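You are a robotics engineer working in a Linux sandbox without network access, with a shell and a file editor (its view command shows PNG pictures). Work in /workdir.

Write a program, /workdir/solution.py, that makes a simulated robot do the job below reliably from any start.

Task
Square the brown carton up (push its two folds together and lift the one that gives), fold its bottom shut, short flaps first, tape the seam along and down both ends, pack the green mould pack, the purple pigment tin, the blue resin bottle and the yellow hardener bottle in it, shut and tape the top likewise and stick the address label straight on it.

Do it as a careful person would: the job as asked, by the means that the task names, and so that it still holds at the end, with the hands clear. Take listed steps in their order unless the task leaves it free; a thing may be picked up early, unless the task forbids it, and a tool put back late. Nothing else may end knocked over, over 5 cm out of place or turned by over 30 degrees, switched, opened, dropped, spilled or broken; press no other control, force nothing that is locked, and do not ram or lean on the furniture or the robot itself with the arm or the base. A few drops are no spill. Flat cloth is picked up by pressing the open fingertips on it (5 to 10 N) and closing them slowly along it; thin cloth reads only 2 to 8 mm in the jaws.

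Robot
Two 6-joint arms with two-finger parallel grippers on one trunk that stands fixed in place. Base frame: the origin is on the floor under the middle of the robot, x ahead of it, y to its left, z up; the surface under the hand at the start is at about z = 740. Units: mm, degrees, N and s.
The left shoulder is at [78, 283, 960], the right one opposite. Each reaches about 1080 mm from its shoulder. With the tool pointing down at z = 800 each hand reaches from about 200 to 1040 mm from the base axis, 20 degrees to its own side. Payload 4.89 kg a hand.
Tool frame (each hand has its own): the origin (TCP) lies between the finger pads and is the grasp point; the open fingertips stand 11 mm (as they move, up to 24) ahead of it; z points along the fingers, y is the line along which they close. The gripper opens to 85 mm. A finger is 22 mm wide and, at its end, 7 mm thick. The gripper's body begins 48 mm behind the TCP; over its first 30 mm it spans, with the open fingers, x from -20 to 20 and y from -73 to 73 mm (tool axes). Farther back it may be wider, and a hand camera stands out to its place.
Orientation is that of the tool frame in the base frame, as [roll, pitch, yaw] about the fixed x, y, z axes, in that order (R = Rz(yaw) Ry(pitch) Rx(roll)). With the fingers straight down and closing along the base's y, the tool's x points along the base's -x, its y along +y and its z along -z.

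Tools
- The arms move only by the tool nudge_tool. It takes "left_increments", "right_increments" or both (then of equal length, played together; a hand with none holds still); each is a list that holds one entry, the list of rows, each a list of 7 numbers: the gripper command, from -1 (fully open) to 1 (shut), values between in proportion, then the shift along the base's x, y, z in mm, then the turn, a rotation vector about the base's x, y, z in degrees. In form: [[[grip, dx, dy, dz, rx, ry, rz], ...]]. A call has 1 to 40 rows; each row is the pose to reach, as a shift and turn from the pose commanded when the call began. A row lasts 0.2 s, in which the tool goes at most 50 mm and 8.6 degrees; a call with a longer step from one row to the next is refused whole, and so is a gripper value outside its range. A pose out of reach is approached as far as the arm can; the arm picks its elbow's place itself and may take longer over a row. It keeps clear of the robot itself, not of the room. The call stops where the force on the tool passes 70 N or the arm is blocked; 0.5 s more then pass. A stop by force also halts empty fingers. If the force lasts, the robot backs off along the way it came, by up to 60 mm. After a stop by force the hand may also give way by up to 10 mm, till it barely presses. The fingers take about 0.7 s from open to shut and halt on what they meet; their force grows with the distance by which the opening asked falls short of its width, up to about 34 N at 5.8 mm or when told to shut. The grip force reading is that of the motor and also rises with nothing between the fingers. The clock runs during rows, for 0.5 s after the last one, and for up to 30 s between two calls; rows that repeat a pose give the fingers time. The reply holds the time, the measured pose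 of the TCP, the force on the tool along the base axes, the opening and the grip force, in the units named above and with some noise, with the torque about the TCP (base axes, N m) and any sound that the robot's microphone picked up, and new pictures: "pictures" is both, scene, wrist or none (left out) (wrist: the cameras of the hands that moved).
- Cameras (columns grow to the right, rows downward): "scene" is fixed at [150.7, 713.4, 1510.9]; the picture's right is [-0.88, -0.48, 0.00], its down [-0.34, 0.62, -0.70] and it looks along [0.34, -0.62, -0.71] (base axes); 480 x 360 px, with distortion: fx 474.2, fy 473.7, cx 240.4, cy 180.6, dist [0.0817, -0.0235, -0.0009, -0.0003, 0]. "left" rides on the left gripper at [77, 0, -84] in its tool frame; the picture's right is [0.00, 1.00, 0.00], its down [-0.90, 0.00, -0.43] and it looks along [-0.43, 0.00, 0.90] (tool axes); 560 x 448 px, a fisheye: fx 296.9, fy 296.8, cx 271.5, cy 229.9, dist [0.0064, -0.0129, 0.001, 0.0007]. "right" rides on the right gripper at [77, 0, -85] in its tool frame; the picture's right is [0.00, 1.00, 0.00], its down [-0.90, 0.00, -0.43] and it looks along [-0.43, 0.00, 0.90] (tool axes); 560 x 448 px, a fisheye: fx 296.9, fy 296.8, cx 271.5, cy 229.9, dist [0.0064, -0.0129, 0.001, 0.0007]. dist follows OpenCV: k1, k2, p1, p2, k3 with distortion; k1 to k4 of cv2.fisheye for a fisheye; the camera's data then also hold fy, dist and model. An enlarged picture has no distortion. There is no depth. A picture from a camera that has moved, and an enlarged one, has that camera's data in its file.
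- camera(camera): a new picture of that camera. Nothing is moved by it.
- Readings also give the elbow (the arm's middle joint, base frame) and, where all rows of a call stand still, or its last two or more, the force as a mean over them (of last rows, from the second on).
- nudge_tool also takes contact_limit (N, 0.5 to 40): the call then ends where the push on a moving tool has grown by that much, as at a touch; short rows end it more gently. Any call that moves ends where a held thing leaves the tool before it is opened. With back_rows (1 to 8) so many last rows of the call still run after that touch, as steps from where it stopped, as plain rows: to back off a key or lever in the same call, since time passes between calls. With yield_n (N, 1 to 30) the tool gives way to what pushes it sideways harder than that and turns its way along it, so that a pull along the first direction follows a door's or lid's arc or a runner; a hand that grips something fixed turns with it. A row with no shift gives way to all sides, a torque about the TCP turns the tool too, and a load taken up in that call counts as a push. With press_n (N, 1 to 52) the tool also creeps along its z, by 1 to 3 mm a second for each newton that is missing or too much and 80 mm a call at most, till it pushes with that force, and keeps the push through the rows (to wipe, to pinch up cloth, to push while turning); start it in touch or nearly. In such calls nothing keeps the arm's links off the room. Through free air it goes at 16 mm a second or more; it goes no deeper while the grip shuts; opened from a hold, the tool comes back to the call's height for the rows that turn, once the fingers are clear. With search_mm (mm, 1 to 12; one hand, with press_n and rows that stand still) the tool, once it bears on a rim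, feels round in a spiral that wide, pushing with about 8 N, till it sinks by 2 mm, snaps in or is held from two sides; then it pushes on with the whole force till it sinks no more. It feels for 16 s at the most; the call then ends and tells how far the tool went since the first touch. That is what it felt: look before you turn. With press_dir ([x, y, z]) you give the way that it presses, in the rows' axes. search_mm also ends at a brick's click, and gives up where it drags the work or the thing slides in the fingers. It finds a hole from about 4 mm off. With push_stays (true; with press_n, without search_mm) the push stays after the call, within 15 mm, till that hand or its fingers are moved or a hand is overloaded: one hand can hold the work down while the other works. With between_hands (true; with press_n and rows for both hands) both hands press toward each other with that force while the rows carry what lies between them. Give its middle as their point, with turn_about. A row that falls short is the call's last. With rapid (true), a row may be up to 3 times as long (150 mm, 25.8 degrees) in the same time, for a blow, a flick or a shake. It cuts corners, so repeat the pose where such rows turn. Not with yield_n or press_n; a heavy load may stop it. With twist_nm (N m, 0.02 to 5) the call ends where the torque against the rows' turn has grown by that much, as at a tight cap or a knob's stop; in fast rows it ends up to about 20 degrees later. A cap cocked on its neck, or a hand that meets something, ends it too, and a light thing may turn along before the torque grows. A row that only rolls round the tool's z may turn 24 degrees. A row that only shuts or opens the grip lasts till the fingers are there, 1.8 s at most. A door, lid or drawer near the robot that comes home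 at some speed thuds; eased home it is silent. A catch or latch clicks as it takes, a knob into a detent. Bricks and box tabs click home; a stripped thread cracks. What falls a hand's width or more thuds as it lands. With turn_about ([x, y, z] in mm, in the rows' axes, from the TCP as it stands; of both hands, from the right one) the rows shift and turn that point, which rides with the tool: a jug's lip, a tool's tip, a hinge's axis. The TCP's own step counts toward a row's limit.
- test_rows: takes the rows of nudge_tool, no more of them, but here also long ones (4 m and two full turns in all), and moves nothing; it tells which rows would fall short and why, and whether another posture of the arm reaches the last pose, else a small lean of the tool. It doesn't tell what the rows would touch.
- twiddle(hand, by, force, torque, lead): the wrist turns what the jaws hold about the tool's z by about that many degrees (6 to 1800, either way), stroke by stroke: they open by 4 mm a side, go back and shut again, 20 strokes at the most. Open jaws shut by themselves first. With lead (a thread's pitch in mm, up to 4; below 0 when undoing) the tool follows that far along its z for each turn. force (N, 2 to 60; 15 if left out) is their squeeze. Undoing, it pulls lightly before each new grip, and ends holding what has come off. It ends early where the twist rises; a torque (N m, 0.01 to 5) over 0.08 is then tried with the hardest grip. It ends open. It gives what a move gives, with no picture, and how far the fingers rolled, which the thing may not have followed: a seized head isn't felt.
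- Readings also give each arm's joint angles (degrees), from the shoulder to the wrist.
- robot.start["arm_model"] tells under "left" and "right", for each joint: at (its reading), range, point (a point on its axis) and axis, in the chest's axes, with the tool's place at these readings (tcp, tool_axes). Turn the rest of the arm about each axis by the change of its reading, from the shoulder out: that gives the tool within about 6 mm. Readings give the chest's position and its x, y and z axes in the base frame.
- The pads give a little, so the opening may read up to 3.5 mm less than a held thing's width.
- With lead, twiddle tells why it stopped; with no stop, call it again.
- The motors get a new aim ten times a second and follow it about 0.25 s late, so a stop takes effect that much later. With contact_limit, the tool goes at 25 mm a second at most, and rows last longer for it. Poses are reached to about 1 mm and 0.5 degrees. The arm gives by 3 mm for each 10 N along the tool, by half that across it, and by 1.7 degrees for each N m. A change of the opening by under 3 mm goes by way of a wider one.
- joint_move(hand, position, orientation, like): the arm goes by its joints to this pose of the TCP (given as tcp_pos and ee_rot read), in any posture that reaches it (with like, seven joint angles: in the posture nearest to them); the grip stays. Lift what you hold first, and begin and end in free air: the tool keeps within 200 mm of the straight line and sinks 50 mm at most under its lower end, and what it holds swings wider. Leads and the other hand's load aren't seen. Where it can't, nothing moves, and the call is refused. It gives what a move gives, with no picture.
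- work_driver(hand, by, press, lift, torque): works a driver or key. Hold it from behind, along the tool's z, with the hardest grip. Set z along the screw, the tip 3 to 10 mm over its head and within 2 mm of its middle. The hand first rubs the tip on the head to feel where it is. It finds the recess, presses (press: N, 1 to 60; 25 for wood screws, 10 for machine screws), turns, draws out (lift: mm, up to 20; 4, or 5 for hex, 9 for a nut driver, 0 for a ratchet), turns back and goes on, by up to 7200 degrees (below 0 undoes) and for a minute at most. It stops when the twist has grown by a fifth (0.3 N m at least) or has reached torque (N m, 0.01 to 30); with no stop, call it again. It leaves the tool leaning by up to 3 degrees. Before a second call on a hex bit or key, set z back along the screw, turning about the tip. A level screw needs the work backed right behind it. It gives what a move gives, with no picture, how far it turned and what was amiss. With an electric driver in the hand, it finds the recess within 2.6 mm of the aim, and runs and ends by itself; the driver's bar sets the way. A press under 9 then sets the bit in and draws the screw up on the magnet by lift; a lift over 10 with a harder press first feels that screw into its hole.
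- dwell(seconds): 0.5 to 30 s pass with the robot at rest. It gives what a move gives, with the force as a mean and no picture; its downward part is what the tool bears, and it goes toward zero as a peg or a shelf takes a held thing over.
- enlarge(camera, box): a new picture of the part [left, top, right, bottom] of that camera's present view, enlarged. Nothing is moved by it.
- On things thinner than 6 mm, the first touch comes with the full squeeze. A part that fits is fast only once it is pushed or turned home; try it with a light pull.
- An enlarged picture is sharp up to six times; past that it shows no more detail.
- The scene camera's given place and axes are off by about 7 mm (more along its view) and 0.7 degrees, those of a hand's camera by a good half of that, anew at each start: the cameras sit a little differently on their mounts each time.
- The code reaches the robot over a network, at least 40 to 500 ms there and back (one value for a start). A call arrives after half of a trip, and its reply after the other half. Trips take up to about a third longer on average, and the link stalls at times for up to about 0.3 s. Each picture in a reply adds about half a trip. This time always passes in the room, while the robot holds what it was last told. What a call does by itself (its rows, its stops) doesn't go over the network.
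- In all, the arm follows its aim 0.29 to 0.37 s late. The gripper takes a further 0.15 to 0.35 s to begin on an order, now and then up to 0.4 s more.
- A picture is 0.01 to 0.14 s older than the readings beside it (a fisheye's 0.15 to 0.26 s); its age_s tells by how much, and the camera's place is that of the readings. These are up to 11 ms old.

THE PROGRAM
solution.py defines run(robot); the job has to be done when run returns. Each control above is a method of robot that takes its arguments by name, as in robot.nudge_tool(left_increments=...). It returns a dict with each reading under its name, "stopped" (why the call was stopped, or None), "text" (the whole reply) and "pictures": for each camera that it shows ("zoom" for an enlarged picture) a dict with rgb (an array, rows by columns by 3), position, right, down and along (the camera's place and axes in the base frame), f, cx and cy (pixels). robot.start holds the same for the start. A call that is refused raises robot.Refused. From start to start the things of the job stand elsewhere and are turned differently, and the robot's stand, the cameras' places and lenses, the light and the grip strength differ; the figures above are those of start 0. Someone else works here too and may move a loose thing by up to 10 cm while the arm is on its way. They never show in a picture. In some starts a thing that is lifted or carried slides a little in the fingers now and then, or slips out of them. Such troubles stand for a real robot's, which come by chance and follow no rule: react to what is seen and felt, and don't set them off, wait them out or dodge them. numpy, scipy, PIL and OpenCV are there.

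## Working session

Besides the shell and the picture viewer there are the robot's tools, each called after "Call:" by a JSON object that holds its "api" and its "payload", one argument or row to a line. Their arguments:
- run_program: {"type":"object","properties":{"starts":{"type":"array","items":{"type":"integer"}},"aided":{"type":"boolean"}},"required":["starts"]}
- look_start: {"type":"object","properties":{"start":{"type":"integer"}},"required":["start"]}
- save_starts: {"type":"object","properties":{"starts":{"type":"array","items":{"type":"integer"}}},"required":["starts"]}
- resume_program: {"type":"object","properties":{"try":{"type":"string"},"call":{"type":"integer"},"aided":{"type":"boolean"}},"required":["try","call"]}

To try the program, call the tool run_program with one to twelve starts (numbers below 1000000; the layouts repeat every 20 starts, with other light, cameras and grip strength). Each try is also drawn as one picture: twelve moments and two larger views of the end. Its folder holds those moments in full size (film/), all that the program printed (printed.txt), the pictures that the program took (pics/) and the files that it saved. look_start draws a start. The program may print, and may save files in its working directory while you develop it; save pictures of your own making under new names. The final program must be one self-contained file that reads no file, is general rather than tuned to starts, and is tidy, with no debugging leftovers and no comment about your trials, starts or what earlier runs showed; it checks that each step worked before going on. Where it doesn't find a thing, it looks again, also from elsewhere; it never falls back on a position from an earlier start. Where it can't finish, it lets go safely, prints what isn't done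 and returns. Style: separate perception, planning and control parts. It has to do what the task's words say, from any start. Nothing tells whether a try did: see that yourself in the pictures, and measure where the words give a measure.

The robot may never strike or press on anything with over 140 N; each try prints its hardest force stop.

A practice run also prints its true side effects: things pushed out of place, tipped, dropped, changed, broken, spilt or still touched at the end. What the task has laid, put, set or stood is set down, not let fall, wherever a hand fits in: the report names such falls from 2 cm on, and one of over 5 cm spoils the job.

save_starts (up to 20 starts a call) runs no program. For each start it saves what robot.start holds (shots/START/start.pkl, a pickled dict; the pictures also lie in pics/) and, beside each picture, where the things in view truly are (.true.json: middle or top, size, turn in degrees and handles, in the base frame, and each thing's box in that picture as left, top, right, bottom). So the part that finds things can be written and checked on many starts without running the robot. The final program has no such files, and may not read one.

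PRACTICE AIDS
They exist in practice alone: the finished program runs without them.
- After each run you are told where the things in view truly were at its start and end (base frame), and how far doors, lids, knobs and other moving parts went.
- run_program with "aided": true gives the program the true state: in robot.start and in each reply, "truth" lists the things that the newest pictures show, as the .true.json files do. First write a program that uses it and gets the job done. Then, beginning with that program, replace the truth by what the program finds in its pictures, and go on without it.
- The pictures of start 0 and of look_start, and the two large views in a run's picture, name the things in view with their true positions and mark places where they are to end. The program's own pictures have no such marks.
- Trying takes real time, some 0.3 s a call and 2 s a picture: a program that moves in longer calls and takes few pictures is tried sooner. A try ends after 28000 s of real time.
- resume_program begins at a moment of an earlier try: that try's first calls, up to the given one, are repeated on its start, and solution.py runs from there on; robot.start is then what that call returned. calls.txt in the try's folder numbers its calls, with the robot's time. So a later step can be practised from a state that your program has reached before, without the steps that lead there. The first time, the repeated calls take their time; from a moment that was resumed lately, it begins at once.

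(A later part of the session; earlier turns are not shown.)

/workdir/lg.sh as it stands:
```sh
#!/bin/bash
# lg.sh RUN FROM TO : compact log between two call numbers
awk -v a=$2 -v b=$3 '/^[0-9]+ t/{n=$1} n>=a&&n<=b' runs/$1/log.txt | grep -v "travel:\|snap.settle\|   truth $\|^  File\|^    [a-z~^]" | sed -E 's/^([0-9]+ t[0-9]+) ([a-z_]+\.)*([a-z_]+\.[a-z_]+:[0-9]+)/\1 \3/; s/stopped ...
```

```bash
cd /workdir && for s in 40 44 45 47 48 49; do echo == $s; grep -E "find_stuck_label|find_held_label|OVERRULED|\*\* moved|FAILED" runs/051_start$s/log.txt | cut -c1-170; done; grep -n "^def \|^class " eyes.py
```

```text
== 40
   ** moved purple pigment tin [265.0, -101.0, 756.0] -> [233.0, -82.0, 756.0] yaw 173.0 174.0 tilt 0
   ** moved purple pigment tin [233.0, -82.0, 756.0] -> [493.0, -162.0, 756.0] yaw 174.0 174.0 tilt 0
   ** moved blue resin bottle [419.0, -162.0, 780.0] -> [361.0, -222.0, 780.0] yaw -58.0 32.0 tilt 0
   ** moved yellow hardener bottle [590.0, -5.0, 775.0] -> [610.0, -225.0, 775.0] yaw -137.0 -137.0 tilt 0
   ** moved red tape gun [464.0, 329.0, 769.0] -> [451.0, 295.0, 944.0] yaw -2.0 -2.0 tilt 22
   ** moved red tape gun [451.0, 295.0, 944.0] -> [618.0, 65.0, 1053.0] yaw -2.0 178.0 tilt 90
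   ** moved red tape gun [618.0, 65.0, 1053.0] -> [452.0, 294.0, 946.0] yaw 178.0 -2.0 tilt 22
   ** moved red tape gun [452.0, 294.0, 946.0] -> [465.0, 330.0, 769.0] yaw -2.0 -2.0 tilt 0
   ** moved green mould pack [290.0, -169.0, 761.0] -> [464.0, 27.0, 953.0] yaw -87.0 -89.0 tilt 0
   ** moved green mould pack [464.0, 27.0, 953.0] -> [465.0, 11.0, 765.0] yaw -89.0 -90.0 tilt 0
   ** moved purple pigment tin [493.0, -162.0, 756.0] -> [436.0, 56.0, 955.0] yaw 174.0 -124.0 tilt 21
   ** moved purple pigment tin [436.0, 56.0, 955.0] -> [409.0, 63.0, 763.0] yaw -124.0 -126.0 tilt 0
   ** moved fir tree [277.0, -406.0, 773.0] -> [279.0, -473.0, 773.0] yaw -90.0 -90.0 tilt 0
   ** moved blue resin bottle [361.0, -222.0, 780.0] -> [457.0, 77.0, 971.0] yaw 32.0 2.0 tilt 0
   ** moved blue resin bottle [457.0, 77.0, 971.0] -> [453.0, 95.0, 784.0] yaw 2.0 2.0 tilt 0
   ** moved yellow hardener bottle [610.0, -225.0, 775.0] -> [473.0, 58.0, 967.0] yaw -137.0 89.0 tilt 0
   ** moved yellow hardener bottle [473.0, 58.0, 967.0] -> [478.0, 63.0, 779.0] yaw 89.0 88.0 tilt 1
   ** moved red tape gun [465.0, 330.0, 769.0] -> [451.0, 295.0, 945.0] yaw -2.0 -2.0 tilt 21
   ** moved red tape gun [451.0, 295.0, 945.0] -> [670.0, 53.0, 990.0] yaw -2.0 -179.0 tilt 90
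   ** moved red tape gun [670.0, 53.0, 990.0] -> [453.0, 294.0, 949.0] yaw -179.0 -2.0 tilt 20
   ** moved address label [568.0, -120.0, 815.0] -> [487.0, -120.0, 924.0] yaw -90.0 -88.0 tilt 44
   ** moved address label [487.0, -120.0, 924.0] -> [476.0, 18.0, 941.0] yaw -88.0 -88.0 tilt 46
   find_held_label [1.2 0.2 0. ] 1.7
   ** moved green mould pack [468.0, 13.0, 764.0] -> [415.0, 3.0, 765.0] yaw -90.0 -107.0 tilt 0
   ** moved purple pigment tin [412.0, 65.0, 763.0] -> [377.0, 69.0, 763.0] yaw -127.0 -144.0 tilt 0
   ** moved blue resin bottle [457.0, 96.0, 783.0] -> [429.0, 85.0, 783.0] yaw 2.0 -15.0 tilt 0
   ** moved yellow hardener bottle [481.0, 63.0, 778.0] -> [443.0, 47.0, 778.0] yaw 88.0 71.0 tilt 0
   ** moved address label [476.0, 18.0, 941.0] -> [415.0, 8.0, 845.0] yaw -88.0 -107.0 tilt 0
   find_stuck_label [-49.8  -9.3   0. ] -16.3
FAILED stick the label on Failed('the label is crooked') Traceback (most recent call last):
== 44
   ** moved green mould pack [390.0, -250.0, 761.0] -> [490.0, -289.0, 761.0] yaw -125.0 -125.0 tilt 0
   ** moved yellow hardener bottle [552.0, -232.0, 775.0] -> [569.0, -174.0, 775.0] yaw -113.0 157.0 tilt 0
   ** moved red tape gun [445.0, 231.0, 769.0] -> [432.0, 198.0, 940.0] yaw -4.0 -4.0 tilt 26
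   ** moved red tape gun [432.0, 198.0, 940.0] -> [690.0, 44.0, 1051.0] yaw -4.0 177.0 tilt 90
   ** moved red tape gun [690.0, 44.0, 1051.0] -> [432.0, 195.0, 944.0] yaw 177.0 -4.0 tilt 25
   ** moved red tape gun [432.0, 195.0, 944.0] -> [445.0, 232.0, 769.0] yaw -4.0 -4.0 tilt 0
   ** moved green mould pack [490.0, -289.0, 761.0] -> [438.0, 11.0, 951.0] yaw -125.0 -91.0 tilt 0
   ** moved green mould pack [438.0, 11.0, 951.0] -> [436.0, -4.0, 767.0] yaw -91.0 -90.0 tilt 4
   ** moved purple pigment tin [282.0, -272.0, 756.0] -> [406.0, 41.0, 954.0] yaw 17.0 -148.0 tilt 21
   ** moved purple pigment tin [406.0, 41.0, 954.0] -> [380.0, 48.0, 763.0] yaw -148.0 -152.0 tilt 0
   ** moved fir tree [277.0, -506.0, 773.0] -> [279.0, -573.0, 773.0] yaw -90.0 -90.0 tilt 0
   ** moved fir tree [279.0, -573.0, 773.0] -> [277.0, -506.0, 773.0] yaw -90.0 -90.0 tilt 0
   ** moved fir tree [277.0, -506.0, 773.0] -> [279.0, -573.0, 773.0] yaw -90.0 -90.0 tilt 0
   ** moved blue resin bottle [349.0, -330.0, 780.0] -> [430.0, 59.0, 971.0] yaw 19.0 -147.0 tilt 0
   ** moved blue resin bottle [430.0, 59.0, 971.0] -> [426.0, 77.0, 784.0] yaw -147.0 -147.0 tilt 0
   ** moved yellow hardener bottle [569.0, -174.0, 775.0] -> [446.0, 40.0, 967.0] yaw 157.0 7.0 tilt 0
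   ** moved yellow hardener bottle [446.0, 40.0, 967.0] -> [451.0, 45.0, 779.0] yaw 7.0 7.0 tilt 0
   ** moved red tape gun [445.0, 232.0, 769.0] -> [431.0, 197.0, 944.0] yaw -4.0 -4.0 tilt 21
   ** moved red tape gun [431.0, 197.0, 944.0] -> [641.0, 34.0, 989.0] yaw -4.0 179.0 tilt 90
   ** moved red tape gun [640.0, 33.0, 988.0] -> [432.0, 197.0, 945.0] yaw 179.0 -4.0 tilt 21
   ** moved red tape gun [432.0, 197.0, 945.0] -> [447.0, 232.0, 769.0] yaw -4.0 -4.0 tilt 0
   ** moved address label [615.0, -259.0, 815.0] -> [535.0, -243.0, 921.0] yaw -101.0 -101.0 tilt 44
   ** moved address label [535.0, -243.0, 921.0] -> [450.0, 2.0, 939.0] yaw -101.0 -90.0 tilt 46
   find_held_label [ 6.3 -0.6  0. ] 0.4
   ** moved address label [450.0, 2.0, 939.0] -> [434.0, 4.0, 845.0] yaw -90.0 -90.0 tilt 0
   find_stuck_label [-3.  3.  0.] 1.0
== 45
   ** moved fir tree [377.0, -356.0, 773.0] -> [379.0, -423.0, 773.0] yaw -90.0 -90.0 tilt 0
   ** moved fir tree [379.0, -423.0, 773.0] -> [377.0, -356.0, 773.0] yaw -90.0 -90.0 tilt 0
   ** moved fir tree [377.0, -356.0, 773.0] -> [379.0, -423.0, 773.0] yaw -90.0 -90.0 tilt 0
   ** moved yellow hardener bottle [586.0, -111.0, 775.0] -> [704.0, -11.0, 775.0] yaw 102.0 12.0 tilt 0
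   ** moved green mould pack [448.0, -148.0, 761.0] -> [710.0, 192.0, 761.0] yaw -98.0 -8.0 tilt 0
   ** moved purple pigment tin [358.0, -38.0, 756.0] -> [479.0, -159.0, 756.0] yaw 113.0 -157.0 tilt 0
   ** moved red tape gun [590.0, 364.0, 769.0] -> [572.0, 330.0, 947.0] yaw -3.0 -2.0 tilt 17
   ** moved red tape gun [572.0, 330.0, 947.0] -> [720.0, 65.0, 1050.0] yaw -2.0 176.0 tilt 90
   ** moved red tape gun [720.0, 65.0, 1050.0] -> [574.0, 328.0, 948.0] yaw 177.0 -2.0 tilt 17
   ** moved red tape gun [574.0, 328.0, 948.0] -> [591.0, 365.0, 769.0] yaw -2.0 -2.0 tilt 0
   ** moved green mould pack [710.0, 192.0, 761.0] -> [517.0, 24.0, 952.0] yaw -8.0 -180.0 tilt 0
   ** moved green mould pack [517.0, 24.0, 952.0] -> [518.0, 9.0, 765.0] yaw -180.0 180.0 tilt 0
   ** moved purple pigment tin [479.0, -159.0, 756.0] -> [491.0, 58.0, 959.0] yaw -157.0 -9.0 tilt 21
   ** moved purple pigment tin [491.0, 58.0, 959.0] -> [463.0, 61.0, 763.0] yaw -9.0 -9.0 tilt 0
   ** moved blue resin bottle [700.0, 83.0, 780.0] -> [511.0, 73.0, 972.0] yaw 147.0 103.0 tilt 0
   ** moved blue resin bottle [511.0, 73.0, 972.0] -> [507.0, 91.0, 784.0] yaw 103.0 103.0 tilt 0
   ** moved yellow hardener bottle [704.0, -11.0, 775.0] -> [526.0, 57.0, 970.0] yaw 12.0 -137.0 tilt 0
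   ** moved yellow hardener bottle [526.0, 57.0, 970.0] -> [532.0, 62.0, 779.0] yaw -137.0 -137.0 tilt 0
   ** moved red tape gun [591.0, 365.0, 769.0] -> [574.0, 330.0, 948.0] yaw -2.0 -2.0 tilt 16
   ** moved red tape gun [574.0, 330.0, 948.0] -> [718.0, 46.0, 987.0] yaw -2.0 175.0 tilt 90
   ** moved red tape gun [718.0, 46.0, 987.0] -> [574.0, 327.0, 948.0] yaw 175.0 -3.0 tilt 15
   ** moved address label [680.0, -104.0, 815.0] -> [596.0, -94.0, 926.0] yaw -96.0 -96.0 tilt 39
   ** moved address label [596.0, -94.0, 926.0] -> [524.0, 11.0, 943.0] yaw -96.0 -89.0 tilt 46
   find_held_label [-1.9 -0.3  0. ] 0.4
   ** moved address label [524.0, 11.0, 943.0] -> [515.0, 12.0, 845.0] yaw -89.0 -90.0 tilt 0
   find_stuck_label [-2.5  1.   0. ] -0.3
== 47
   ** moved green mould pack [411.0, -269.0, 761.0] -> [252.0, -269.0, 761.0] yaw -83.0 -83.0 tilt 0
   ** moved red tape gun [382.0, 244.0, 769.0] -> [369.0, 209.0, 953.0] yaw 1.0 2.0 tilt 11
   ** moved red tape gun [369.0, 209.0, 953.0] -> [671.0, 47.0, 1053.0] yaw 2.0 180.0 tilt 90
   ** moved red tape gun [671.0, 47.0, 1053.0] -> [372.0, 210.0, 958.0] yaw -179.0 1.0 tilt 11
   ** moved red tape gun [372.0, 210.0, 958.0] -> [385.0, 244.0, 769.0] yaw 1.0 1.0 tilt 0
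   ** moved green mould pack [252.0, -269.0, 761.0] -> [437.0, 20.0, 950.0] yaw -83.0 -91.0 tilt 0
   ** moved green mould pack [437.0, 20.0, 950.0] -> [437.0, 3.0, 765.0] yaw -91.0 -91.0 tilt 0
   ** moved purple pigment tin [237.0, -143.0, 756.0] -> [411.0, 45.0, 953.0] yaw 139.0 -160.0 tilt 21
   ** moved purple pigment tin [411.0, 45.0, 953.0] -> [383.0, 50.0, 763.0] yaw -160.0 -162.0 tilt 0
   ** moved blue resin bottle [655.0, -331.0, 780.0] -> [431.0, 61.0, 971.0] yaw -73.0 -104.0 tilt 0
   ** moved blue resin bottle [431.0, 61.0, 971.0] -> [428.0, 81.0, 784.0] yaw -104.0 -103.0 tilt 0
   ** moved yellow hardener bottle [512.0, -246.0, 775.0] -> [445.0, 44.0, 968.0] yaw 64.0 -27.0 tilt 0
   ** moved yellow hardener bottle [445.0, 44.0, 968.0] -> [452.0, 47.0, 779.0] yaw -27.0 -27.0 tilt 0
   ** moved green mould pack [438.0, 3.0, 764.0] -> [438.0, 8.0, 764.0] yaw -91.0 -91.0 tilt 0
   ** moved yellow hardener bottle [453.0, 47.0, 779.0] -> [452.0, 52.0, 779.0] yaw -26.0 -26.0 tilt 0
   ** moved red tape gun [385.0, 244.0, 769.0] -> [373.0, 209.0, 945.0] yaw 1.0 1.0 tilt 22
   ** moved red tape gun [373.0, 209.0, 945.0] -> [642.0, 47.0, 989.0] yaw 1.0 -178.0 tilt 90
   ** moved red tape gun [642.0, 47.0, 989.0] -> [375.0, 211.0, 947.0] yaw -178.0 1.0 tilt 21
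   ** moved red tape gun [375.0, 211.0, 947.0] -> [386.0, 246.0, 769.0] yaw 1.0 1.0 tilt 0
   ** moved address label [614.0, -210.0, 815.0] -> [532.0, -192.0, 926.0] yaw -102.0 -102.0 tilt 39
   ** moved address label [532.0, -192.0, 926.0] -> [446.0, 12.0, 944.0] yaw -102.0 -90.0 tilt 46
   find_held_label [-0.   1.9  0. ] -0.0
   ** moved green mould pack [439.0, 8.0, 764.0] -> [372.0, 1.0, 765.0] yaw -91.0 -113.0 tilt 0
   ** moved purple pigment tin [384.0, 54.0, 763.0] -> [338.0, 64.0, 763.0] yaw -162.0 176.0 tilt 0
   ** moved blue resin bottle [429.0, 85.0, 783.0] -> [392.0, 75.0, 783.0] yaw -103.0 -125.0 tilt 0
   ** moved yellow hardener bottle [453.0, 51.0, 778.0] -> [402.0, 35.0, 778.0] yaw -26.0 -48.0 tilt 0
   ** moved address label [446.0, 12.0, 944.0] -> [371.0, 3.0, 845.0] yaw -90.0 -112.0 tilt 0
   find_stuck_label [-38.8 -20.9   0. ] -25.7
FAILED stick the label on Failed('the label is crooked') Traceback (most recent call last):
== 48
   ** moved blue resin bottle [622.0, 98.0, 780.0] -> [662.0, 199.0, 780.0] yaw -92.0 179.0 tilt 0
   ** moved yellow hardener bottle [593.0, 40.0, 775.0] -> [371.0, -139.0, 775.0] yaw -61.0 -61.0 tilt 0
   ** moved purple pigment tin [514.0, -128.0, 756.0] -> [616.0, 253.0, 756.0] yaw 120.0 -150.0 tilt 0
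   ** moved red tape gun [459.0, 393.0, 769.0] -> [446.0, 359.0, 945.0] yaw 3.0 3.0 tilt 21
   ** moved red tape gun [446.0, 359.0, 945.0] -> [617.0, 71.0, 1053.0] yaw 3.0 -177.0 tilt 90
   ** moved red tape gun [617.0, 71.0, 1053.0] -> [446.0, 358.0, 946.0] yaw -177.0 3.0 tilt 21
   ** moved green mould pack [293.0, -125.0, 761.0] -> [490.0, 37.0, 953.0] yaw -169.0 -179.0 tilt 0
   ** moved green mould pack [490.0, 37.0, 953.0] -> [492.0, 23.0, 765.0] yaw -179.0 180.0 tilt 0
   ** moved red tape gun [446.0, 358.0, 946.0] -> [459.0, 395.0, 769.0] yaw 3.0 3.0 tilt 0
   ** moved purple pigment tin [616.0, 253.0, 756.0] -> [462.0, 73.0, 955.0] yaw -150.0 17.0 tilt 21
   ** moved purple pigment tin [462.0, 73.0, 955.0] -> [433.0, 78.0, 763.0] yaw 17.0 18.0 tilt 0
   ** moved blue resin bottle [662.0, 199.0, 780.0] -> [483.0, 87.0, 972.0] yaw 179.0 150.0 tilt 0
   ** moved blue resin bottle [483.0, 87.0, 972.0] -> [479.0, 105.0, 784.0] yaw 150.0 150.0 tilt 0
   ** moved yellow hardener bottle [371.0, -139.0, 775.0] -> [498.0, 72.0, 965.0] yaw -61.0 -180.0 tilt 0
   ** moved yellow hardener bottle [498.0, 72.0, 965.0] -> [504.0, 77.0, 779.0] yaw -180.0 -180.0 tilt 0
   ** moved red tape gun [459.0, 395.0, 769.0] -> [446.0, 358.0, 945.0] yaw 3.0 3.0 tilt 21
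   ** moved red tape gun [446.0, 358.0, 945.0] -> [690.0, 66.0, 989.0] yaw 3.0 -173.0 tilt 89
   ** moved red tape gun [690.0, 66.0, 989.0] -> [447.0, 358.0, 947.0] yaw -173.0 3.0 tilt 21
   ** moved address label [602.0, -93.0, 815.0] -> [519.0, -95.0, 928.0] yaw -90.0 -90.0 tilt 40
   ** moved address label [519.0, -95.0, 928.0] -> [498.0, 28.0, 944.0] yaw -90.0 -89.0 tilt 46
   find_held_label [-3.4 -0.6  0. ] 0.0
   ** moved address label [498.0, 28.0, 944.0] -> [489.0, 28.0, 845.0] yaw -89.0 -89.0 tilt 0
   find_stuck_label [-0.8 -0.7  0. ] -0.3
== 49
   ** moved blue resin bottle [565.0, 61.0, 780.0] -> [266.0, 222.0, 780.0] yaw 60.0 60.0 tilt 0
   ** moved yellow hardener bottle [471.0, -91.0, 775.0] -> [506.0, -153.0, 755.0] yaw -114.0 -143.0 tilt 90
   ** moved yellow hardener bottle [506.0, -153.0, 755.0] -> [478.0, -111.0, 755.0] yaw -143.0 131.0 tilt 90
   ** moved yellow hardener bottle [478.0, -111.0, 755.0] -> [377.0, -214.0, 775.0] yaw 131.0 -152.0 tilt 0
   ** moved red tape gun [411.0, 333.0, 769.0] -> [399.0, 296.0, 942.0] yaw 0.0 1.0 tilt 23
   ** moved red tape gun [399.0, 296.0, 942.0] -> [692.0, 88.0, 1053.0] yaw 1.0 178.0 tilt 90
   ** moved red tape gun [692.0, 88.0, 1053.0] -> [401.0, 296.0, 942.0] yaw 178.0 0.0 tilt 23
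   ** moved green mould pack [342.0, -155.0, 761.0] -> [490.0, 52.0, 939.0] yaw 23.0 0.0 tilt 2
   ** moved green mould pack [490.0, 52.0, 939.0] -> [489.0, 36.0, 765.0] yaw 0.0 -1.0 tilt 0
   ** moved fir tree [277.0, -406.0, 773.0] -> [279.0, -473.0, 773.0] yaw -90.0 -90.0 tilt 0
   ** moved fir tree [279.0, -473.0, 773.0] -> [277.0, -406.0, 773.0] yaw -90.0 -90.0 tilt 0
   ** moved fir tree [277.0, -406.0, 773.0] -> [279.0, -473.0, 773.0] yaw -90.0 -90.0 tilt 0
   ** moved purple pigment tin [227.0, -192.0, 756.0] -> [460.0, 80.0, 954.0] yaw -87.0 -146.0 tilt 21
   ** moved purple pigment tin [460.0, 80.0, 954.0] -> [433.0, 88.0, 763.0] yaw -146.0 -150.0 tilt 0
   ** moved red tape gun [401.0, 296.0, 942.0] -> [414.0, 333.0, 769.0] yaw 0.0 1.0 tilt 0
   ** moved blue resin bottle [266.0, 222.0, 780.0] -> [484.0, 95.0, 972.0] yaw 60.0 -90.0 tilt 0
   ** moved blue resin bottle [484.0, 95.0, 972.0] -> [478.0, 113.0, 784.0] yaw -90.0 -90.0 tilt 0
   ** moved fir tree [279.0, -473.0, 773.0] -> [277.0, -406.0, 773.0] yaw -90.0 -90.0 tilt 0
   ** moved yellow hardener bottle [377.0, -214.0, 775.0] -> [495.0, 75.0, 965.0] yaw -152.0 163.0 tilt 0
   ** moved yellow hardener bottle [495.0, 75.0, 965.0] -> [500.0, 80.0, 779.0] yaw 163.0 168.0 tilt 0
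   ** moved red tape gun [414.0, 333.0, 769.0] -> [402.0, 297.0, 944.0] yaw 1.0 1.0 tilt 21
   ** moved red tape gun [402.0, 297.0, 944.0] -> [692.0, 70.0, 987.0] yaw 1.0 -173.0 tilt 90
   ** moved red tape gun [692.0, 70.0, 987.0] -> [404.0, 295.0, 945.0] yaw -173.0 0.0 tilt 21
   ** moved address label [561.0, -178.0, 815.0] -> [482.0, -197.0, 920.0] yaw -77.0 -77.0 tilt 48
   ** moved address label [482.0, -197.0, 920.0] -> [503.0, 39.0, 939.0] yaw -77.0 -90.0 tilt 41
   find_held_label [ 8.1 -0.6  0. ] -0.9
   ** moved address label [503.0, 39.0, 939.0] -> [485.0, 39.0, 845.0] yaw -90.0 -89.0 tilt 0
   find_stuck_label [-2.8  0.3  0. ] 0.3
13:def remembered(method):
25:class Image:
61:class Mosaic(Image):
80:class Picture(Image):
124:def sample(image, pixels):
132:def plane_grid(x_range, y_range, step, z=TABLE):
139:def calibrate(pictures):
176:def wood_colour(pictures):
187:def match_colours(pictures, marks, window, yaws, step, base=TABLE):
207:def spot(pictures, marks, window, yaws, step=4.0, base=TABLE, allowed=None):
220:def around(place, reach):
224:def line(start, end, gap=8.0):
231:def outline(corners, gap=8.0):
235:def circle(radius, z, x=0, y=0, count=20):
240:def rectangle(x_range, y_range, z, gap=8.0):
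244:def edge_strength(image, points, directions, blur):
252:def match_edges(views, pose, moves, blur):
264:def lattice(reach, step, turn_reach, turn_step):
269:def align(views, pose, reach, turn_reach=0.0):
283:def contour(pixels, count=36):
291:def match_silhouettes(pictures, parts, pose, shifts, depths):
307:def fit_silhouettes(pictures, parts, poses, reach, step, depths):
315:class Cameras:
339:def item_marks(item):
348:def item_parts(item):
357:def fit_item(pictures, item, feet):
368:def fit_standing(pictures, item, place, base):
375:def fit_lying(pictures, item, place, base):
379:def find_item(pictures, item, window, base=TABLE, allowed=None):
388:def refind_item(pictures, item, foot):
395:def find_fallen(pictures, item, window, floors):
412:def find_gun(pictures, window, yaws=np.arange(0, 360, 6)):
423:def find_label(pictures, window, yaws=np.arange(0, 360, 6)):
433:def find_leaflets(pictures):
452:def find_flat(pictures, window):
458:class Clutter:
484:def find_bench(pictures):
510:def in_sight(picture, points, blocks):
521:def panel_views(pictures, carton, panels, frame=Frame()):
533:def panel_score(pictures, carton, panels, blur):
537:def place_carton(pictures, carton, reach, turn_reach):
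544:def best_value(score, middle, reach):
552:def find_skew(pictures, carton, reach):
562:def find_flaps(pictures, carton, walls, reach=32):
572:def taped_share(pictures, carton, face, start, end):
586:def find_tape(pictures, carton):
592:def find_grip(picture, tool):
615:def find_held_label(picture, tool):
629:def find_stuck_label(pictures, place):
```

```bash
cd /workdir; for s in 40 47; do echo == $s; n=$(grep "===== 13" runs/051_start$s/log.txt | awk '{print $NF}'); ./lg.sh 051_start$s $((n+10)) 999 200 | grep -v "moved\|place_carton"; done
```

```text
== 40
 truth C[464. 117. 792.] y0 t90 babofl=90 batofl=90 bawa=93 frtofl=90 lebofl=90 letofl=93 lewa=87 ritofl=93 riwa=87
 find carton got-true [-1.3 1.1] -0.2 | known-true [-0.6 0.6] -0.1 | got-known [-0.8 0.5] -0.2 0.5s
 approached carton margin 13
 truth C[464. 117. 792.] y0 t90 babofl=90 batofl=90 bawa=93 frtofl=90 lebofl=90 letofl=93 lewa=87 ritofl=93 riwa=87
 find_held_label [1.2 0.2 0. ] 1.7
387 t1063 go_to.go_to.travel.<genexpr>:127 l[530 118 1020]e[0.5 0.1 0.5] F[0. -0.5 0. ] o20.3 r[429 20 984]e[-0.6 0.1 0.5] F[1.2 0.2 0.3] o0.3 
388 t1068 label:751 l[530 118 1020]e[0.4 0.1 0.5] F[0.2 0.6 0.2] o20.3 r[413 20 876]e[-0.6 0.1 1.3] F[-0.8 -0.3 0.3] o0.3 
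389 t1070 label:752 l[486 18 876]e[-0.3 -0.4 -0.8] F[0. 0.6 -0.8] o20.3 
390 t1072 label.touch:753 l[486 18 871] F[-0.3 0.6 1.1] o20.3 STOP 4l force on the
391 t1074 release.grip:89 r[413 20 876]e[-0.4 0. 1.3] F[-0.1 0.2 -0.1] o15.9 
392 t1078 label:755 r[367 19 940]e[-0.4 -0.6 1.2] F[-0.4 0.3 -0.2] o15.9 
393 t1080 label.shift:756 l[486 18 902]e[-0.2 0.2 0.1] F[0.4 0.5 -1.3] o20.3 
394 t1083 label.travel.<genexpr>:127 r[449 -330 1101]e[-1.2 0. 1.3] F[-0.7 -0.7 1.1] o15.9 
395 t1085 label:759 l[436 18 877]e[-0.4 -0.4 -0. ] F[0.2 0.1 0.6] o20.3 
396 t1087 label.touch:760 l[436 18 871] F[-0.5 0. 0.8] o20.3 STOP 5l force on the
397 t1088 label.shift:761 l[437 18 895]e[0.6 0.8 -0.5] F[0.9 -0.1 1.4] o20.3 
398 t1090 label:759 l[471 18 877]e[0.9 0.6 -0.5] F[-0.2 0.2 0. ] o20.3 
399 t1091 label.touch:760 l[470 18 870] F[0.7 -0.1 0.6] o20.3 STOP 5l force on the
400 t1093 label.shift:761 l[471 18 895]e[0.9 1. -0.4] F[-0.3 -0.1 -0.2] o20.3 
401 t1094 label:759 l[503 19 877]e[0.4 1.4 -0. ] F[-0.2 0. 0.6] o20.3 
402 t1096 label.touch:760 l[503 19 870] F[-2. 1. 1.4] o20.3 STOP 6l force on the
403 t1097 label.shift:761 l[503 19 894]e[-0.3 0.2 -0.5] F[-0.7 -0.3 0.5] o20.3 
404 t1099 label.shift:762 l[503 19 945]e[-0.3 0. 0.4] F[0.2 0. -0.8] o20.3 
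405 t1102 take_looks.go_to.travel.<genexpr>:127 l[539 122 1084]e[-0.3 -0.6 -0. ] F[0.1 0.6 -0.8] o85.2 r[392 -86 1086]e[0.1 0.3 1.7] F[-0.5 0.6 0.3] o85.4 
 truth C[442. 103. 792.] y-17 t90 babofl=90 batofl=90 bawa=93 frtofl=90 letofl=93 lewa=87 ritofl=93 riwa=87
 find_stuck_label [-49.8 -9.3 0. ] -16.3
FAILED stick the label on Failed('the label is crooked') Traceback (most recent call last):
 ~~~~^^
base.Failed: the label is crooked

 truth C[442. 103. 792.] y-17 t90 babofl=90 batofl=90 bawa=93 frtofl=90 letofl=93 lewa=87 ritofl=93 riwa=87
408 t1107 let_go.rise:107 l[539 122 1084]e[0. -0.1 -0.1] F[0. -0. -0.2] o85.2 r[393 -87 1086]e[0.1 0. 0.6] F[0.2 0.1 0.3] o85.4 
== 47
 truth C[435. 110. 792.] y0 t90 babofl=90 batofl=90 bawa=93 frtofl=90 lebofl=90 letofl=93 lewa=87 ritofl=94 riwa=87
 find carton got-true [-0.6 -1. ] -0.1 | known-true [-0.1 0.3] 0.5 | got-known [-0.5 -1.2] -0.6 0.6s
 approached carton margin 11
 truth C[435. 110. 792.] y0 t90 babofl=90 batofl=90 bawa=93 frtofl=90 lebofl=90 letofl=93 lewa=87 ritofl=94 riwa=87
 find_held_label [-0. 1.9 0. ] -0.0
341 t833 go_to.go_to.travel.<genexpr>:127 l[502 111 1019]e[0.4 0.2 0.1] F[0.8 0.2 -0.4] o20.2 r[403 8 984]e[-0.3 -0.1 1.1] F[0.3 0.4 0.8] o0.5 
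342 t838 label:751 l[502 111 1019]e[0.3 0.2 -0. ] F[-0.2 0. 0.1] o20.2 r[387 8 874]e[-0.6 -0.6 0.1] F[0.3 -0.3 -0.3] o0.5 
343 t840 label:752 l[461 10 879]e[1. -0.5 1.5] F[0.7 0. -0.1] o20.2 
344 t841 label.touch:753 l[460 11 871] F[-0.3 0.5 -0.1] o20.2 STOP 5l force on the
345 t843 release.grip:89 r[388 8 874]e[-0.3 -0.4 0.2] F[0. 0.3 0.2] o15.7 
346 t847 label:755 r[342 7 938]e[0. -0.8 -0.1] F[-0.7 0.4 0.2] o15.7 
347 t848 label.shift:756 l[459 10 901]e[-0.7 -1. 0.5] F[0.1 0.6 1. ] o20.2 
348 t851 label.travel.<genexpr>:127 r[449 -331 1100]e[-0.9 -0.8 0.3] F[-0.1 -0.4 -0.5] o15.7 
349 t852 label:759 l[409 10 878]e[-0.9 0. 0.8] F[0.5 0.9 0.1] o20.2 
350 t854 label.touch:760 l[409 10 871] F[0. -0.1 0.7] o20.2 STOP 5l force on the
351 t855 label.shift:761 l[410 11 895]e[0.7 0.5 -0.4] F[-0.4 -0.6 0. ] o20.2 
352 t856 label:759 l[442 11 877]e[-0.4 0.1 -0.3] F[0.3 -0.4 0.9] o20.2 
353 t858 label.touch:760 l[443 11 870] F[0.3 0. 1.4] o20.2 STOP 5l force on the
354 t858 label.shift:761 l[443 10 894]e[0.3 -0.9 -1.1] F[-0.2 -0.5 -0.3] o20.2 
355 t860 label:759 l[478 10 876]e[1.9 -1.1 -0.9] F[1. -0.4 0. ] o20.2 
356 t861 label.touch:760 l[476 10 869] F[0.3 0. 2.2] o20.2 STOP 6l force on the
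357 t862 label.shift:761 l[476 10 894]e[-0.3 0.1 0.8] F[0.4 0. 1.2] o20.2 
358 t863 label.shift:762 l[476 10 943]e[-0.1 0.7 -0.4] F[-0.8 -0.3 -0.1] o20.2 
359 t866 take_looks.go_to.travel.<genexpr>:127 l[511 117 1085]e[-0.6 1.5 1.4] F[0.5 0.8 -0.9] o85.4 r[362 -95 1085]e[-3.8 -1.4 0.8] F[0.5 0. 0.1] o85.2 
 truth C[407. 96. 792.] y-22 t90 babofl=90 batofl=90 bawa=93 frtofl=90 letofl=93 lewa=87 ritofl=94 riwa=87
 find_stuck_label [-38.8 -20.9 0. ] -25.7
FAILED stick the label on Failed('the label is crooked') Traceback (most recent call last):
 ~~~~^^
base.Failed: the label is crooked

 truth C[407. 96. 792.] y-22 t90 babofl=90 batofl=90 bawa=93 frtofl=90 letofl=93 lewa=87 ritofl=94 riwa=87
362 t869 let_go.rise:107 l[511 116 1085]e[-0.3 0.4 0.5] F[0. 0.2 0.2] o85.4 r[362 -96 1085]e[-1.2 -0.6 0.3] F[-0. -0. 0.2] o85.2 
```

View /workdir/runs/051_start47/film.png

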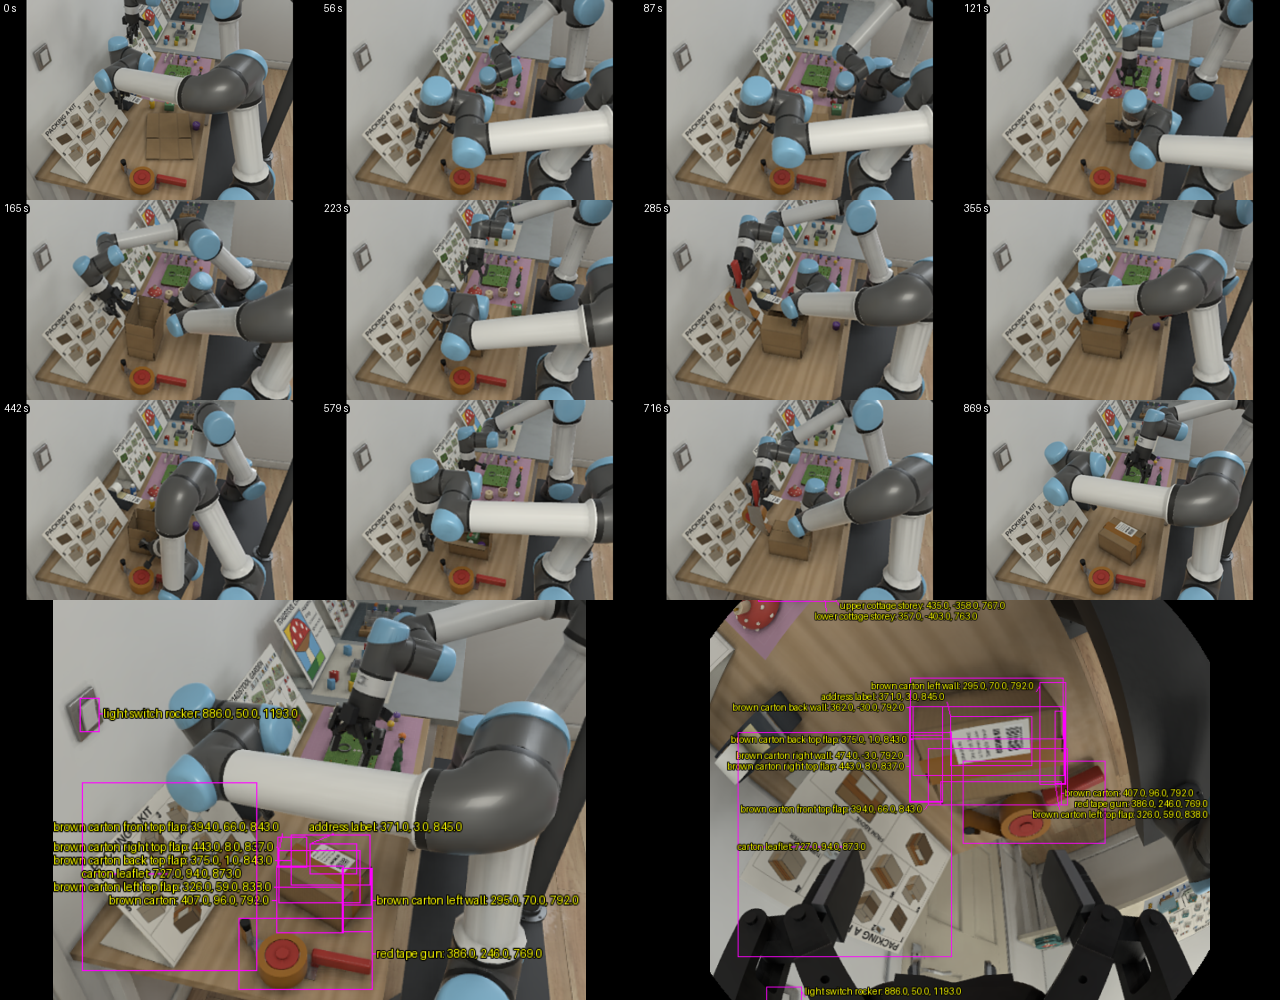

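```bash
cd /workdir && for d in runs/048_start2[16] runs/048_start35 runs/048_start24 runs/051_*; do echo $d $(grep "approached" $d/log.txt | awk '{printf "%s%s ", substr($2,1,2), $NF}') "| grips" $(grep "find_grip" $d/log.txt | awk '{printf "%s ", $NF}'); done; sed -n 450,633p eyes.py
```

```text
runs/048_start21 gr30 bl25 ca27 ca18 ca25 ca45 ca27 ca45 gu15 ca38 ca34 ca22 ca45 gr26 pu21 bl21 ye17 ca27 ca45 gu45 ca32 la28 ca24 | grips -34.5 -34.2 -35.9 -36.5 -36.7 -35.8
runs/048_start26 bl45 gr9 gr8 ca5 ca20 ca5 ca5 ca17 ca26 ca45 gu28 ca38 ca23 ca20 ca30 gr27 pu28 bl31 ye45 ca26 ca40 gu45 ca13 la17 ca28 | grips -37.1 -36.6 -36.6 -35.1 -34.7 -34.0
runs/048_start35 gr25 ca6 ca14 gr20 ca1 ca6 ca33 ca26 ca45 gu39 ca38 ca24 ca24 ca34 gr13 pu9 bl28 ye40 ca26 ca24 gu45 ca38 la40 ca33 | grips -35.7 -36.1 -35.0 -35.6 -35.9 -35.0
runs/048_start24 gr24 ye15 ca12 ca28 ca36 ca29 ca28 ca45 gu23 ca38 ca34 ca26 ca45 gr15 pu25 bl17 ye45 ye27 ye24 ye45 ca27 ca2 gu43 lom | grips -34.7 -34.6 -31.2 -34.6
runs/051_start40 pu15 pu21 bl26 ye28 ca31 ca17 ca23 ca45 ca26 ca45 gu38 ca38 ca28 ca21 ca34 gr30 pu15 bl18 ye24 ca27 ca23 gu45 ca14 la40 ca13 | grips -36.9 -37.0 -36.6 -36.0 -35.7 -35.0
runs/051_start44 gr24 ye15 ca12 ca6 ca14 ca11 ca26 ca45 gu8 ca23 ca31 ca15 ca45 gr15 pu21 bl8 ye26 ca20 ca45 gu45 ca25 la40 ca11 | grips -34.0 -34.0 -32.7 -36.3 -36.0 -36.1
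runs/051_start45 ye21 gr22 pu20 ca29 ca26 ca30 ca24 ca45 gu30 ca37 ca33 ca17 ca45 gr27 pu8 bl26 ye28 ca27 ca44 gu30 ca38 la22 ca22 | grips -38.7 -38.6 -38.6 -37.4 -37.6 -36.8
runs/051_start47 gr21 ca17 ca16 ca27 ca27 ca45 gu27 ca37 ca19 ca22 ca45 gr20 pu41 bl20 ye30 ca28 ca43 gu45 ca22 la33 ca11 | grips -39.2 -38.8 -38.7 -36.9 -36.4 -35.6
runs/051_start48 bl29 ye33 pu19 ca11 ca35 ca45 ca27 ca45 gu40 ca38 ca43 ca17 ca23 gr20 pu34 bl30 ye29 ca26 ca29 gu40 ca38 la21 ca18 | grips -36.5 -36.3 -36.1 -36.6 -36.5 -35.6
runs/051_start49 bl43 ye26 ye20 ye16 ca16 ca17 ca32 ca28 ca45 gu29 ca38 ca17 ca16 ca45 gr27 pu29 bl45 ye22 ca27 ca37 gu45 ca12 la9 ca33 | grips -37.6 -37.3 -38.3 -36.8 -36.3 -35.3


def find_flat(pictures, window):
    rough, score = spot(pictures, FLAT_MARKS, window, np.arange(0, 180, 5), 6.0)
    views = [(picture, FLAT_EDGES) for picture in pictures]
    return max((align(views, rough.turned(half), 15, 6) for half in (0, 180)), key=lambda found: found[1])[0] if score > 0.55 else None


class Clutter:
    """The other things on the craft mat, as one low obstacle."""

    top = TABLE + 66

    def __init__(self, pictures, known):
        self.view = Mosaic(pictures, TABLE + 2)
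        mat = ndimage.binary_opening(self.view.colour("mat") > 0.4, iterations=4)
        parts, count = ndimage.label(mat)
        mat &= (np.bincount(parts.ravel()) > 1200)[parts]
        self.mat = self.view.grid[mat]
        inside = np.zeros(mat.shape, np.uint8)
        if mat.any():
            cv2.fillConvexPoly(inside, cv2.convexHull(np.argwhere(mat)[:, ::-1].astype(np.int32)), 1)
        taken = inside.astype(bool) & (self.view.colour("mat") < 0.3) & (self.view.colour("wood") * ~ndimage.binary_erosion(inside, iterations=8) < 0.5)
        for block in known:
            taken &= block.distance(self.view.grid * (1, 1, 0) + block.frame.p[2] * Z) > 6
        taken = ndimage.binary_opening(taken, iterations=5)
        self.free = (ndimage.distance_transform_edt(~taken) * self.view.step - 2 if taken.any() else np.full(mat.shape, 500)).astype(np.float32)

    def distance(self, points):
        pixels = np.clip(self.view.project(points), 0, np.array(self.free.shape[::-1]) - 1)
        aside, above = sample(self.free, pixels), points[..., 2] - self.top
        return np.hypot(np.maximum(aside, 0), np.maximum(above, 0)) + np.minimum(np.maximum(aside, above), 0)


def find_bench(pictures):
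    """Everything on the bench, and the names of what was not found."""
    flat, gun, label, leaflets = find_flat(pictures, BENCH), find_gun(pictures, BENCH), find_label(pictures, BENCH), find_leaflets(pictures)

    def before_leaflets(places):
        return np.all([(places - leaflet.p[:2]) @ leaflet.R[:2, 0] < 10 + 500 * (np.abs((places - leaflet.p[:2]) @ leaflet.R[:2, 1]) > 215)
                       for leaflet in leaflets], 0)

    goods = {item: find_item(pictures, item, BENCH, allowed=before_leaflets) for item in GOODS}
    named = {"carton": flat, "tape gun": gun, "label": label, **{item.name: foot for item, foot in goods.items()}}
    missing = [name for name, pose in named.items() if pose is None]
    if missing:
        return None, missing
    known = [flat_block(flat), *gun_blocks(gun), *feeder_blocks(label), *(item.block(foot) for item, foot in goods.items())]
    clutter = Clutter(pictures, known)
    footprints = [*(block.corners() for block in known), *(leaflet @ patch((0,), (-210, 210)) for leaflet in leaflets), clutter.mat]
    fixed = [clutter, *feeder_blocks(label), *(block for leaflet in leaflets for block in leaflet_blocks(leaflet))]
    return Bench(fixed, ConvexHull(np.vstack(footprints)[:, :2]).equations, flat, gun, label, goods), []


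# ================================================================ perception: the carton and what the hands hold


CARTON_SEEN = 0.12  # the least score of a carton's edges


def in_sight(picture, points, blocks):
    """Which points a picture shows, with some blocks in the way."""
    shown = sample(picture.open, picture.project(points)) > 0.99
    for block in blocks:
        eye, rays = block.frame.inverse() @ picture.frame.p, (points - picture.frame.p) @ block.frame.R + 1e-9
        cuts = (np.array([-block.half, block.half])[:, None] - eye) / rays
        enter, leave = cuts.min(0).max(-1), cuts.max(0).min(-1)
        shown &= (enter > leave) | ((1 - enter) * norm(rays) < 2.5)
    return shown


def panel_views(pictures, carton, panels, frame=Frame()):
    """The edges of some of the carton's panels that each picture shows, in a frame."""
    edges = []
    for panel in panels:
        x, y, z = panel.half
        for face in (-x, x):
            edges.append(outline(panel.frame @ [(face, -y, -z), (face, y, -z), (face, y, z), (face, -y, z)], 12))
    edges, blocks = np.vstack(edges), carton.panels()
    local = (edges - [frame.p, (0, 0, 0)]) @ frame.R
    return [(picture, local[in_sight(picture, edges[:, 0], blocks)]) for picture in pictures]


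def panel_score(pictures, carton, panels, blur):
    return match_edges(panel_views(pictures, carton, panels), Frame(), np.zeros((1, 3)), blur)[0]


def place_carton(pictures, carton, reach, turn_reach):
    """Shifts and turns the carton on the table to fit the pictures. Returns it with its score."""
    level_frame = Frame(carton.frame.p)
    found, score = align(panel_views(pictures, carton, carton.panels(), level_frame), level_frame, reach, turn_reach)
    return carton.changed(frame=found @ level_frame.inverse() @ carton.frame), score


def best_value(score, middle, reach):
    """The angle near a guess with the highest score(angle, blur)."""
    for step, blur in ((4.0, 1.5), (1.0, 0.7)):
        middle = best_of(middle + np.arange(-reach, reach + 0.1, step), lambda angle: score(angle, blur))[0]
        reach = step
    return middle


def find_skew(pictures, carton, reach):
    """The carton with how far it is from square, and its score."""
    def leaning_by(skew):
        return carton.changed(skew=skew, frame=carton.frame + (carton.wall(under).p - carton.changed(skew=skew).wall(under).p))

    under = min((1, 3), key=lambda k: carton.wall(k).p[2])
    carton = max((place_carton(pictures, leaning_by(skew), 36, 9) for skew in range(-reach, reach + 1, 6)), key=lambda fit: fit[1])[0]
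    return max((place_carton(pictures, leaning_by(carton.skew + more), 6, 2) for more in range(-4, 5)), key=lambda fit: fit[1])


def find_flaps(pictures, carton, walls, reach=32):
    """The carton with the measured angles of some of its upper flaps."""
    for wall in walls:
        def bent(angle):
            return carton.changed(upper=np.where(np.arange(4) == wall, angle, carton.upper))

        carton = bent(best_value(lambda angle, blur: panel_score(pictures, bent(angle), [bent(angle).flap(wall)], blur), carton.upper[wall], reach))
    return carton


def taped_share(pictures, carton, face, start, end):
    """The share of a line on a face of the carton (x outward) along which it is more orange than at both sides."""
    points = line((0, 0, start), (0, 0, end), 4)[:, 0]
    lanes = [face @ (points + y * Y) for y in (-10, 10, -48, 48)]
    tints = np.full((len(pictures), len(points)), np.nan)
    for tint, picture in zip(tints, pictures):
        shown = np.all([in_sight(picture, lane, carton.panels()) for lane in lanes], 0)
        shown &= unit(picture.frame.p - lanes[0]) @ face.R[:, 0] > cos(76)
        warmth = [sample(picture.logs, picture.project(lane)) @ vec(1, 0, -1) for lane in lanes]
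        tint[shown] = (np.min(warmth[:2], 0) - np.max(warmth[2:], 0))[shown]
    seen = np.isfinite(tints).any(0)
    return (np.nanmax(tints[:, seen], 0) > 0.15).mean() if seen.mean() > 0.5 else None


def find_tape(pictures, carton):
    """The taped shares of the seam and of its two ends; None for one that no picture shows."""
    ends = [(carton.wall(k) @ Frame(BOARD * X), TOP - 8, TOP - 42) for k in (0, 2)]
    return [taped_share(pictures, carton, *strip) for strip in [(carton.frame @ Frame((TOP + 1) * Z, ry(-90)), -90, 90), *ends]]


def find_grip(picture, tool):
    """The tool's pose in the gun's frame, from the rim of the roll's hub in the hand's own camera; None if it shows no hub."""
    def grip(values):
        return Frame(USUAL_GRIP.p + values[:3], ry(values[3]) @ USUAL_GRIP.R)

    def misses(values):
        eye = grip(values) @ tool.inverse() @ picture.frame
        rays = sights @ eye.R.T
        points = eye.p + rays * ((HUB_FACE - eye.p[2]) / rays[:, 2:])
        return np.append(norm((points - ROLL)[:, :2]) - HUB_RADIUS, values * (0.02, 1.5, 0.05, 0.02))

    logs = cv2.GaussianBlur(picture.logs, (0, 0), 1.0)
    red = ndimage.binary_opening((logs[..., 0] - logs[..., 1] > 0.3) & (logs[..., 2] > logs[..., 1] - 0.1), iterations=3)
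    blobs = cv2.findContours(red.astype(np.uint8), cv2.RETR_EXTERNAL, cv2.CHAIN_APPROX_NONE)[0]
    blobs = [blob[:, 0] for blob in blobs if cv2.contourArea(blob) > 5000 and blob[:, 0, 1].min() < picture.middle[1] - 100]
    if not blobs:
        return None
    rim = max(blobs, key=len)
    sights = picture.sights(rim[rim[:, 1] > 4].astype(float))
    fit = least_squares(misses, np.zeros(4), loss="soft_l1", f_scale=0.3)
    return grip(fit.x) if np.median(np.abs(fit.fun)) < 0.6 else None


def find_held_label(picture, tool):
    """How the label in the fingers is shifted and turned from its usual seat, from the other hand's picture; None if it shows none."""
    def fit(droop):
        steps = [vec(cos(angle), 0, -sin(angle)) * LABEL_PART for angle in (droop, 1.25 * droop)]
        spine = np.vstack([X * (PINCH - 50), np.cumsum([X * (LABEL_PART - 50), *steps], 0)])
        edges = outline(np.vstack([spine + 27 * Y, spine[::-1] - 27 * Y]), 5)
        return (*align([(picture, edges[edges[:, 0, 0] > spine[0, 0] + 1])], pinched_label(tool), 15, 24), spine)

    label, score, spine = max(map(fit, range(0, 25, 4)), key=lambda found: found[1])
    margins = label @ np.vstack([line(spine[1] + y * Y, spine[3] + y * Y)[:, 0] for y in (-24, 24)])
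    white = sample(picture.colour("cap"), picture.project(margins)).mean()
    return pinched_label(tool).inverse() @ label if score > 0.3 and white > 0.5 else None


def find_stuck_label(pictures, place):
    """The label on the carton near its intended place, or None."""
    marks = [(colour, 0, points, weight) for colour, _, points, weight in LABEL_MARKS[:2]]
    label, score = spot(pictures, marks, around(place.p, 50), place.yaw + np.arange(-40, 41, 5), base=place.p[2])
    return align([(picture, LABEL_EDGES * (1, 1, 0)) for picture in pictures], label, 4, 4)[0] if score > 0.3 else None
```

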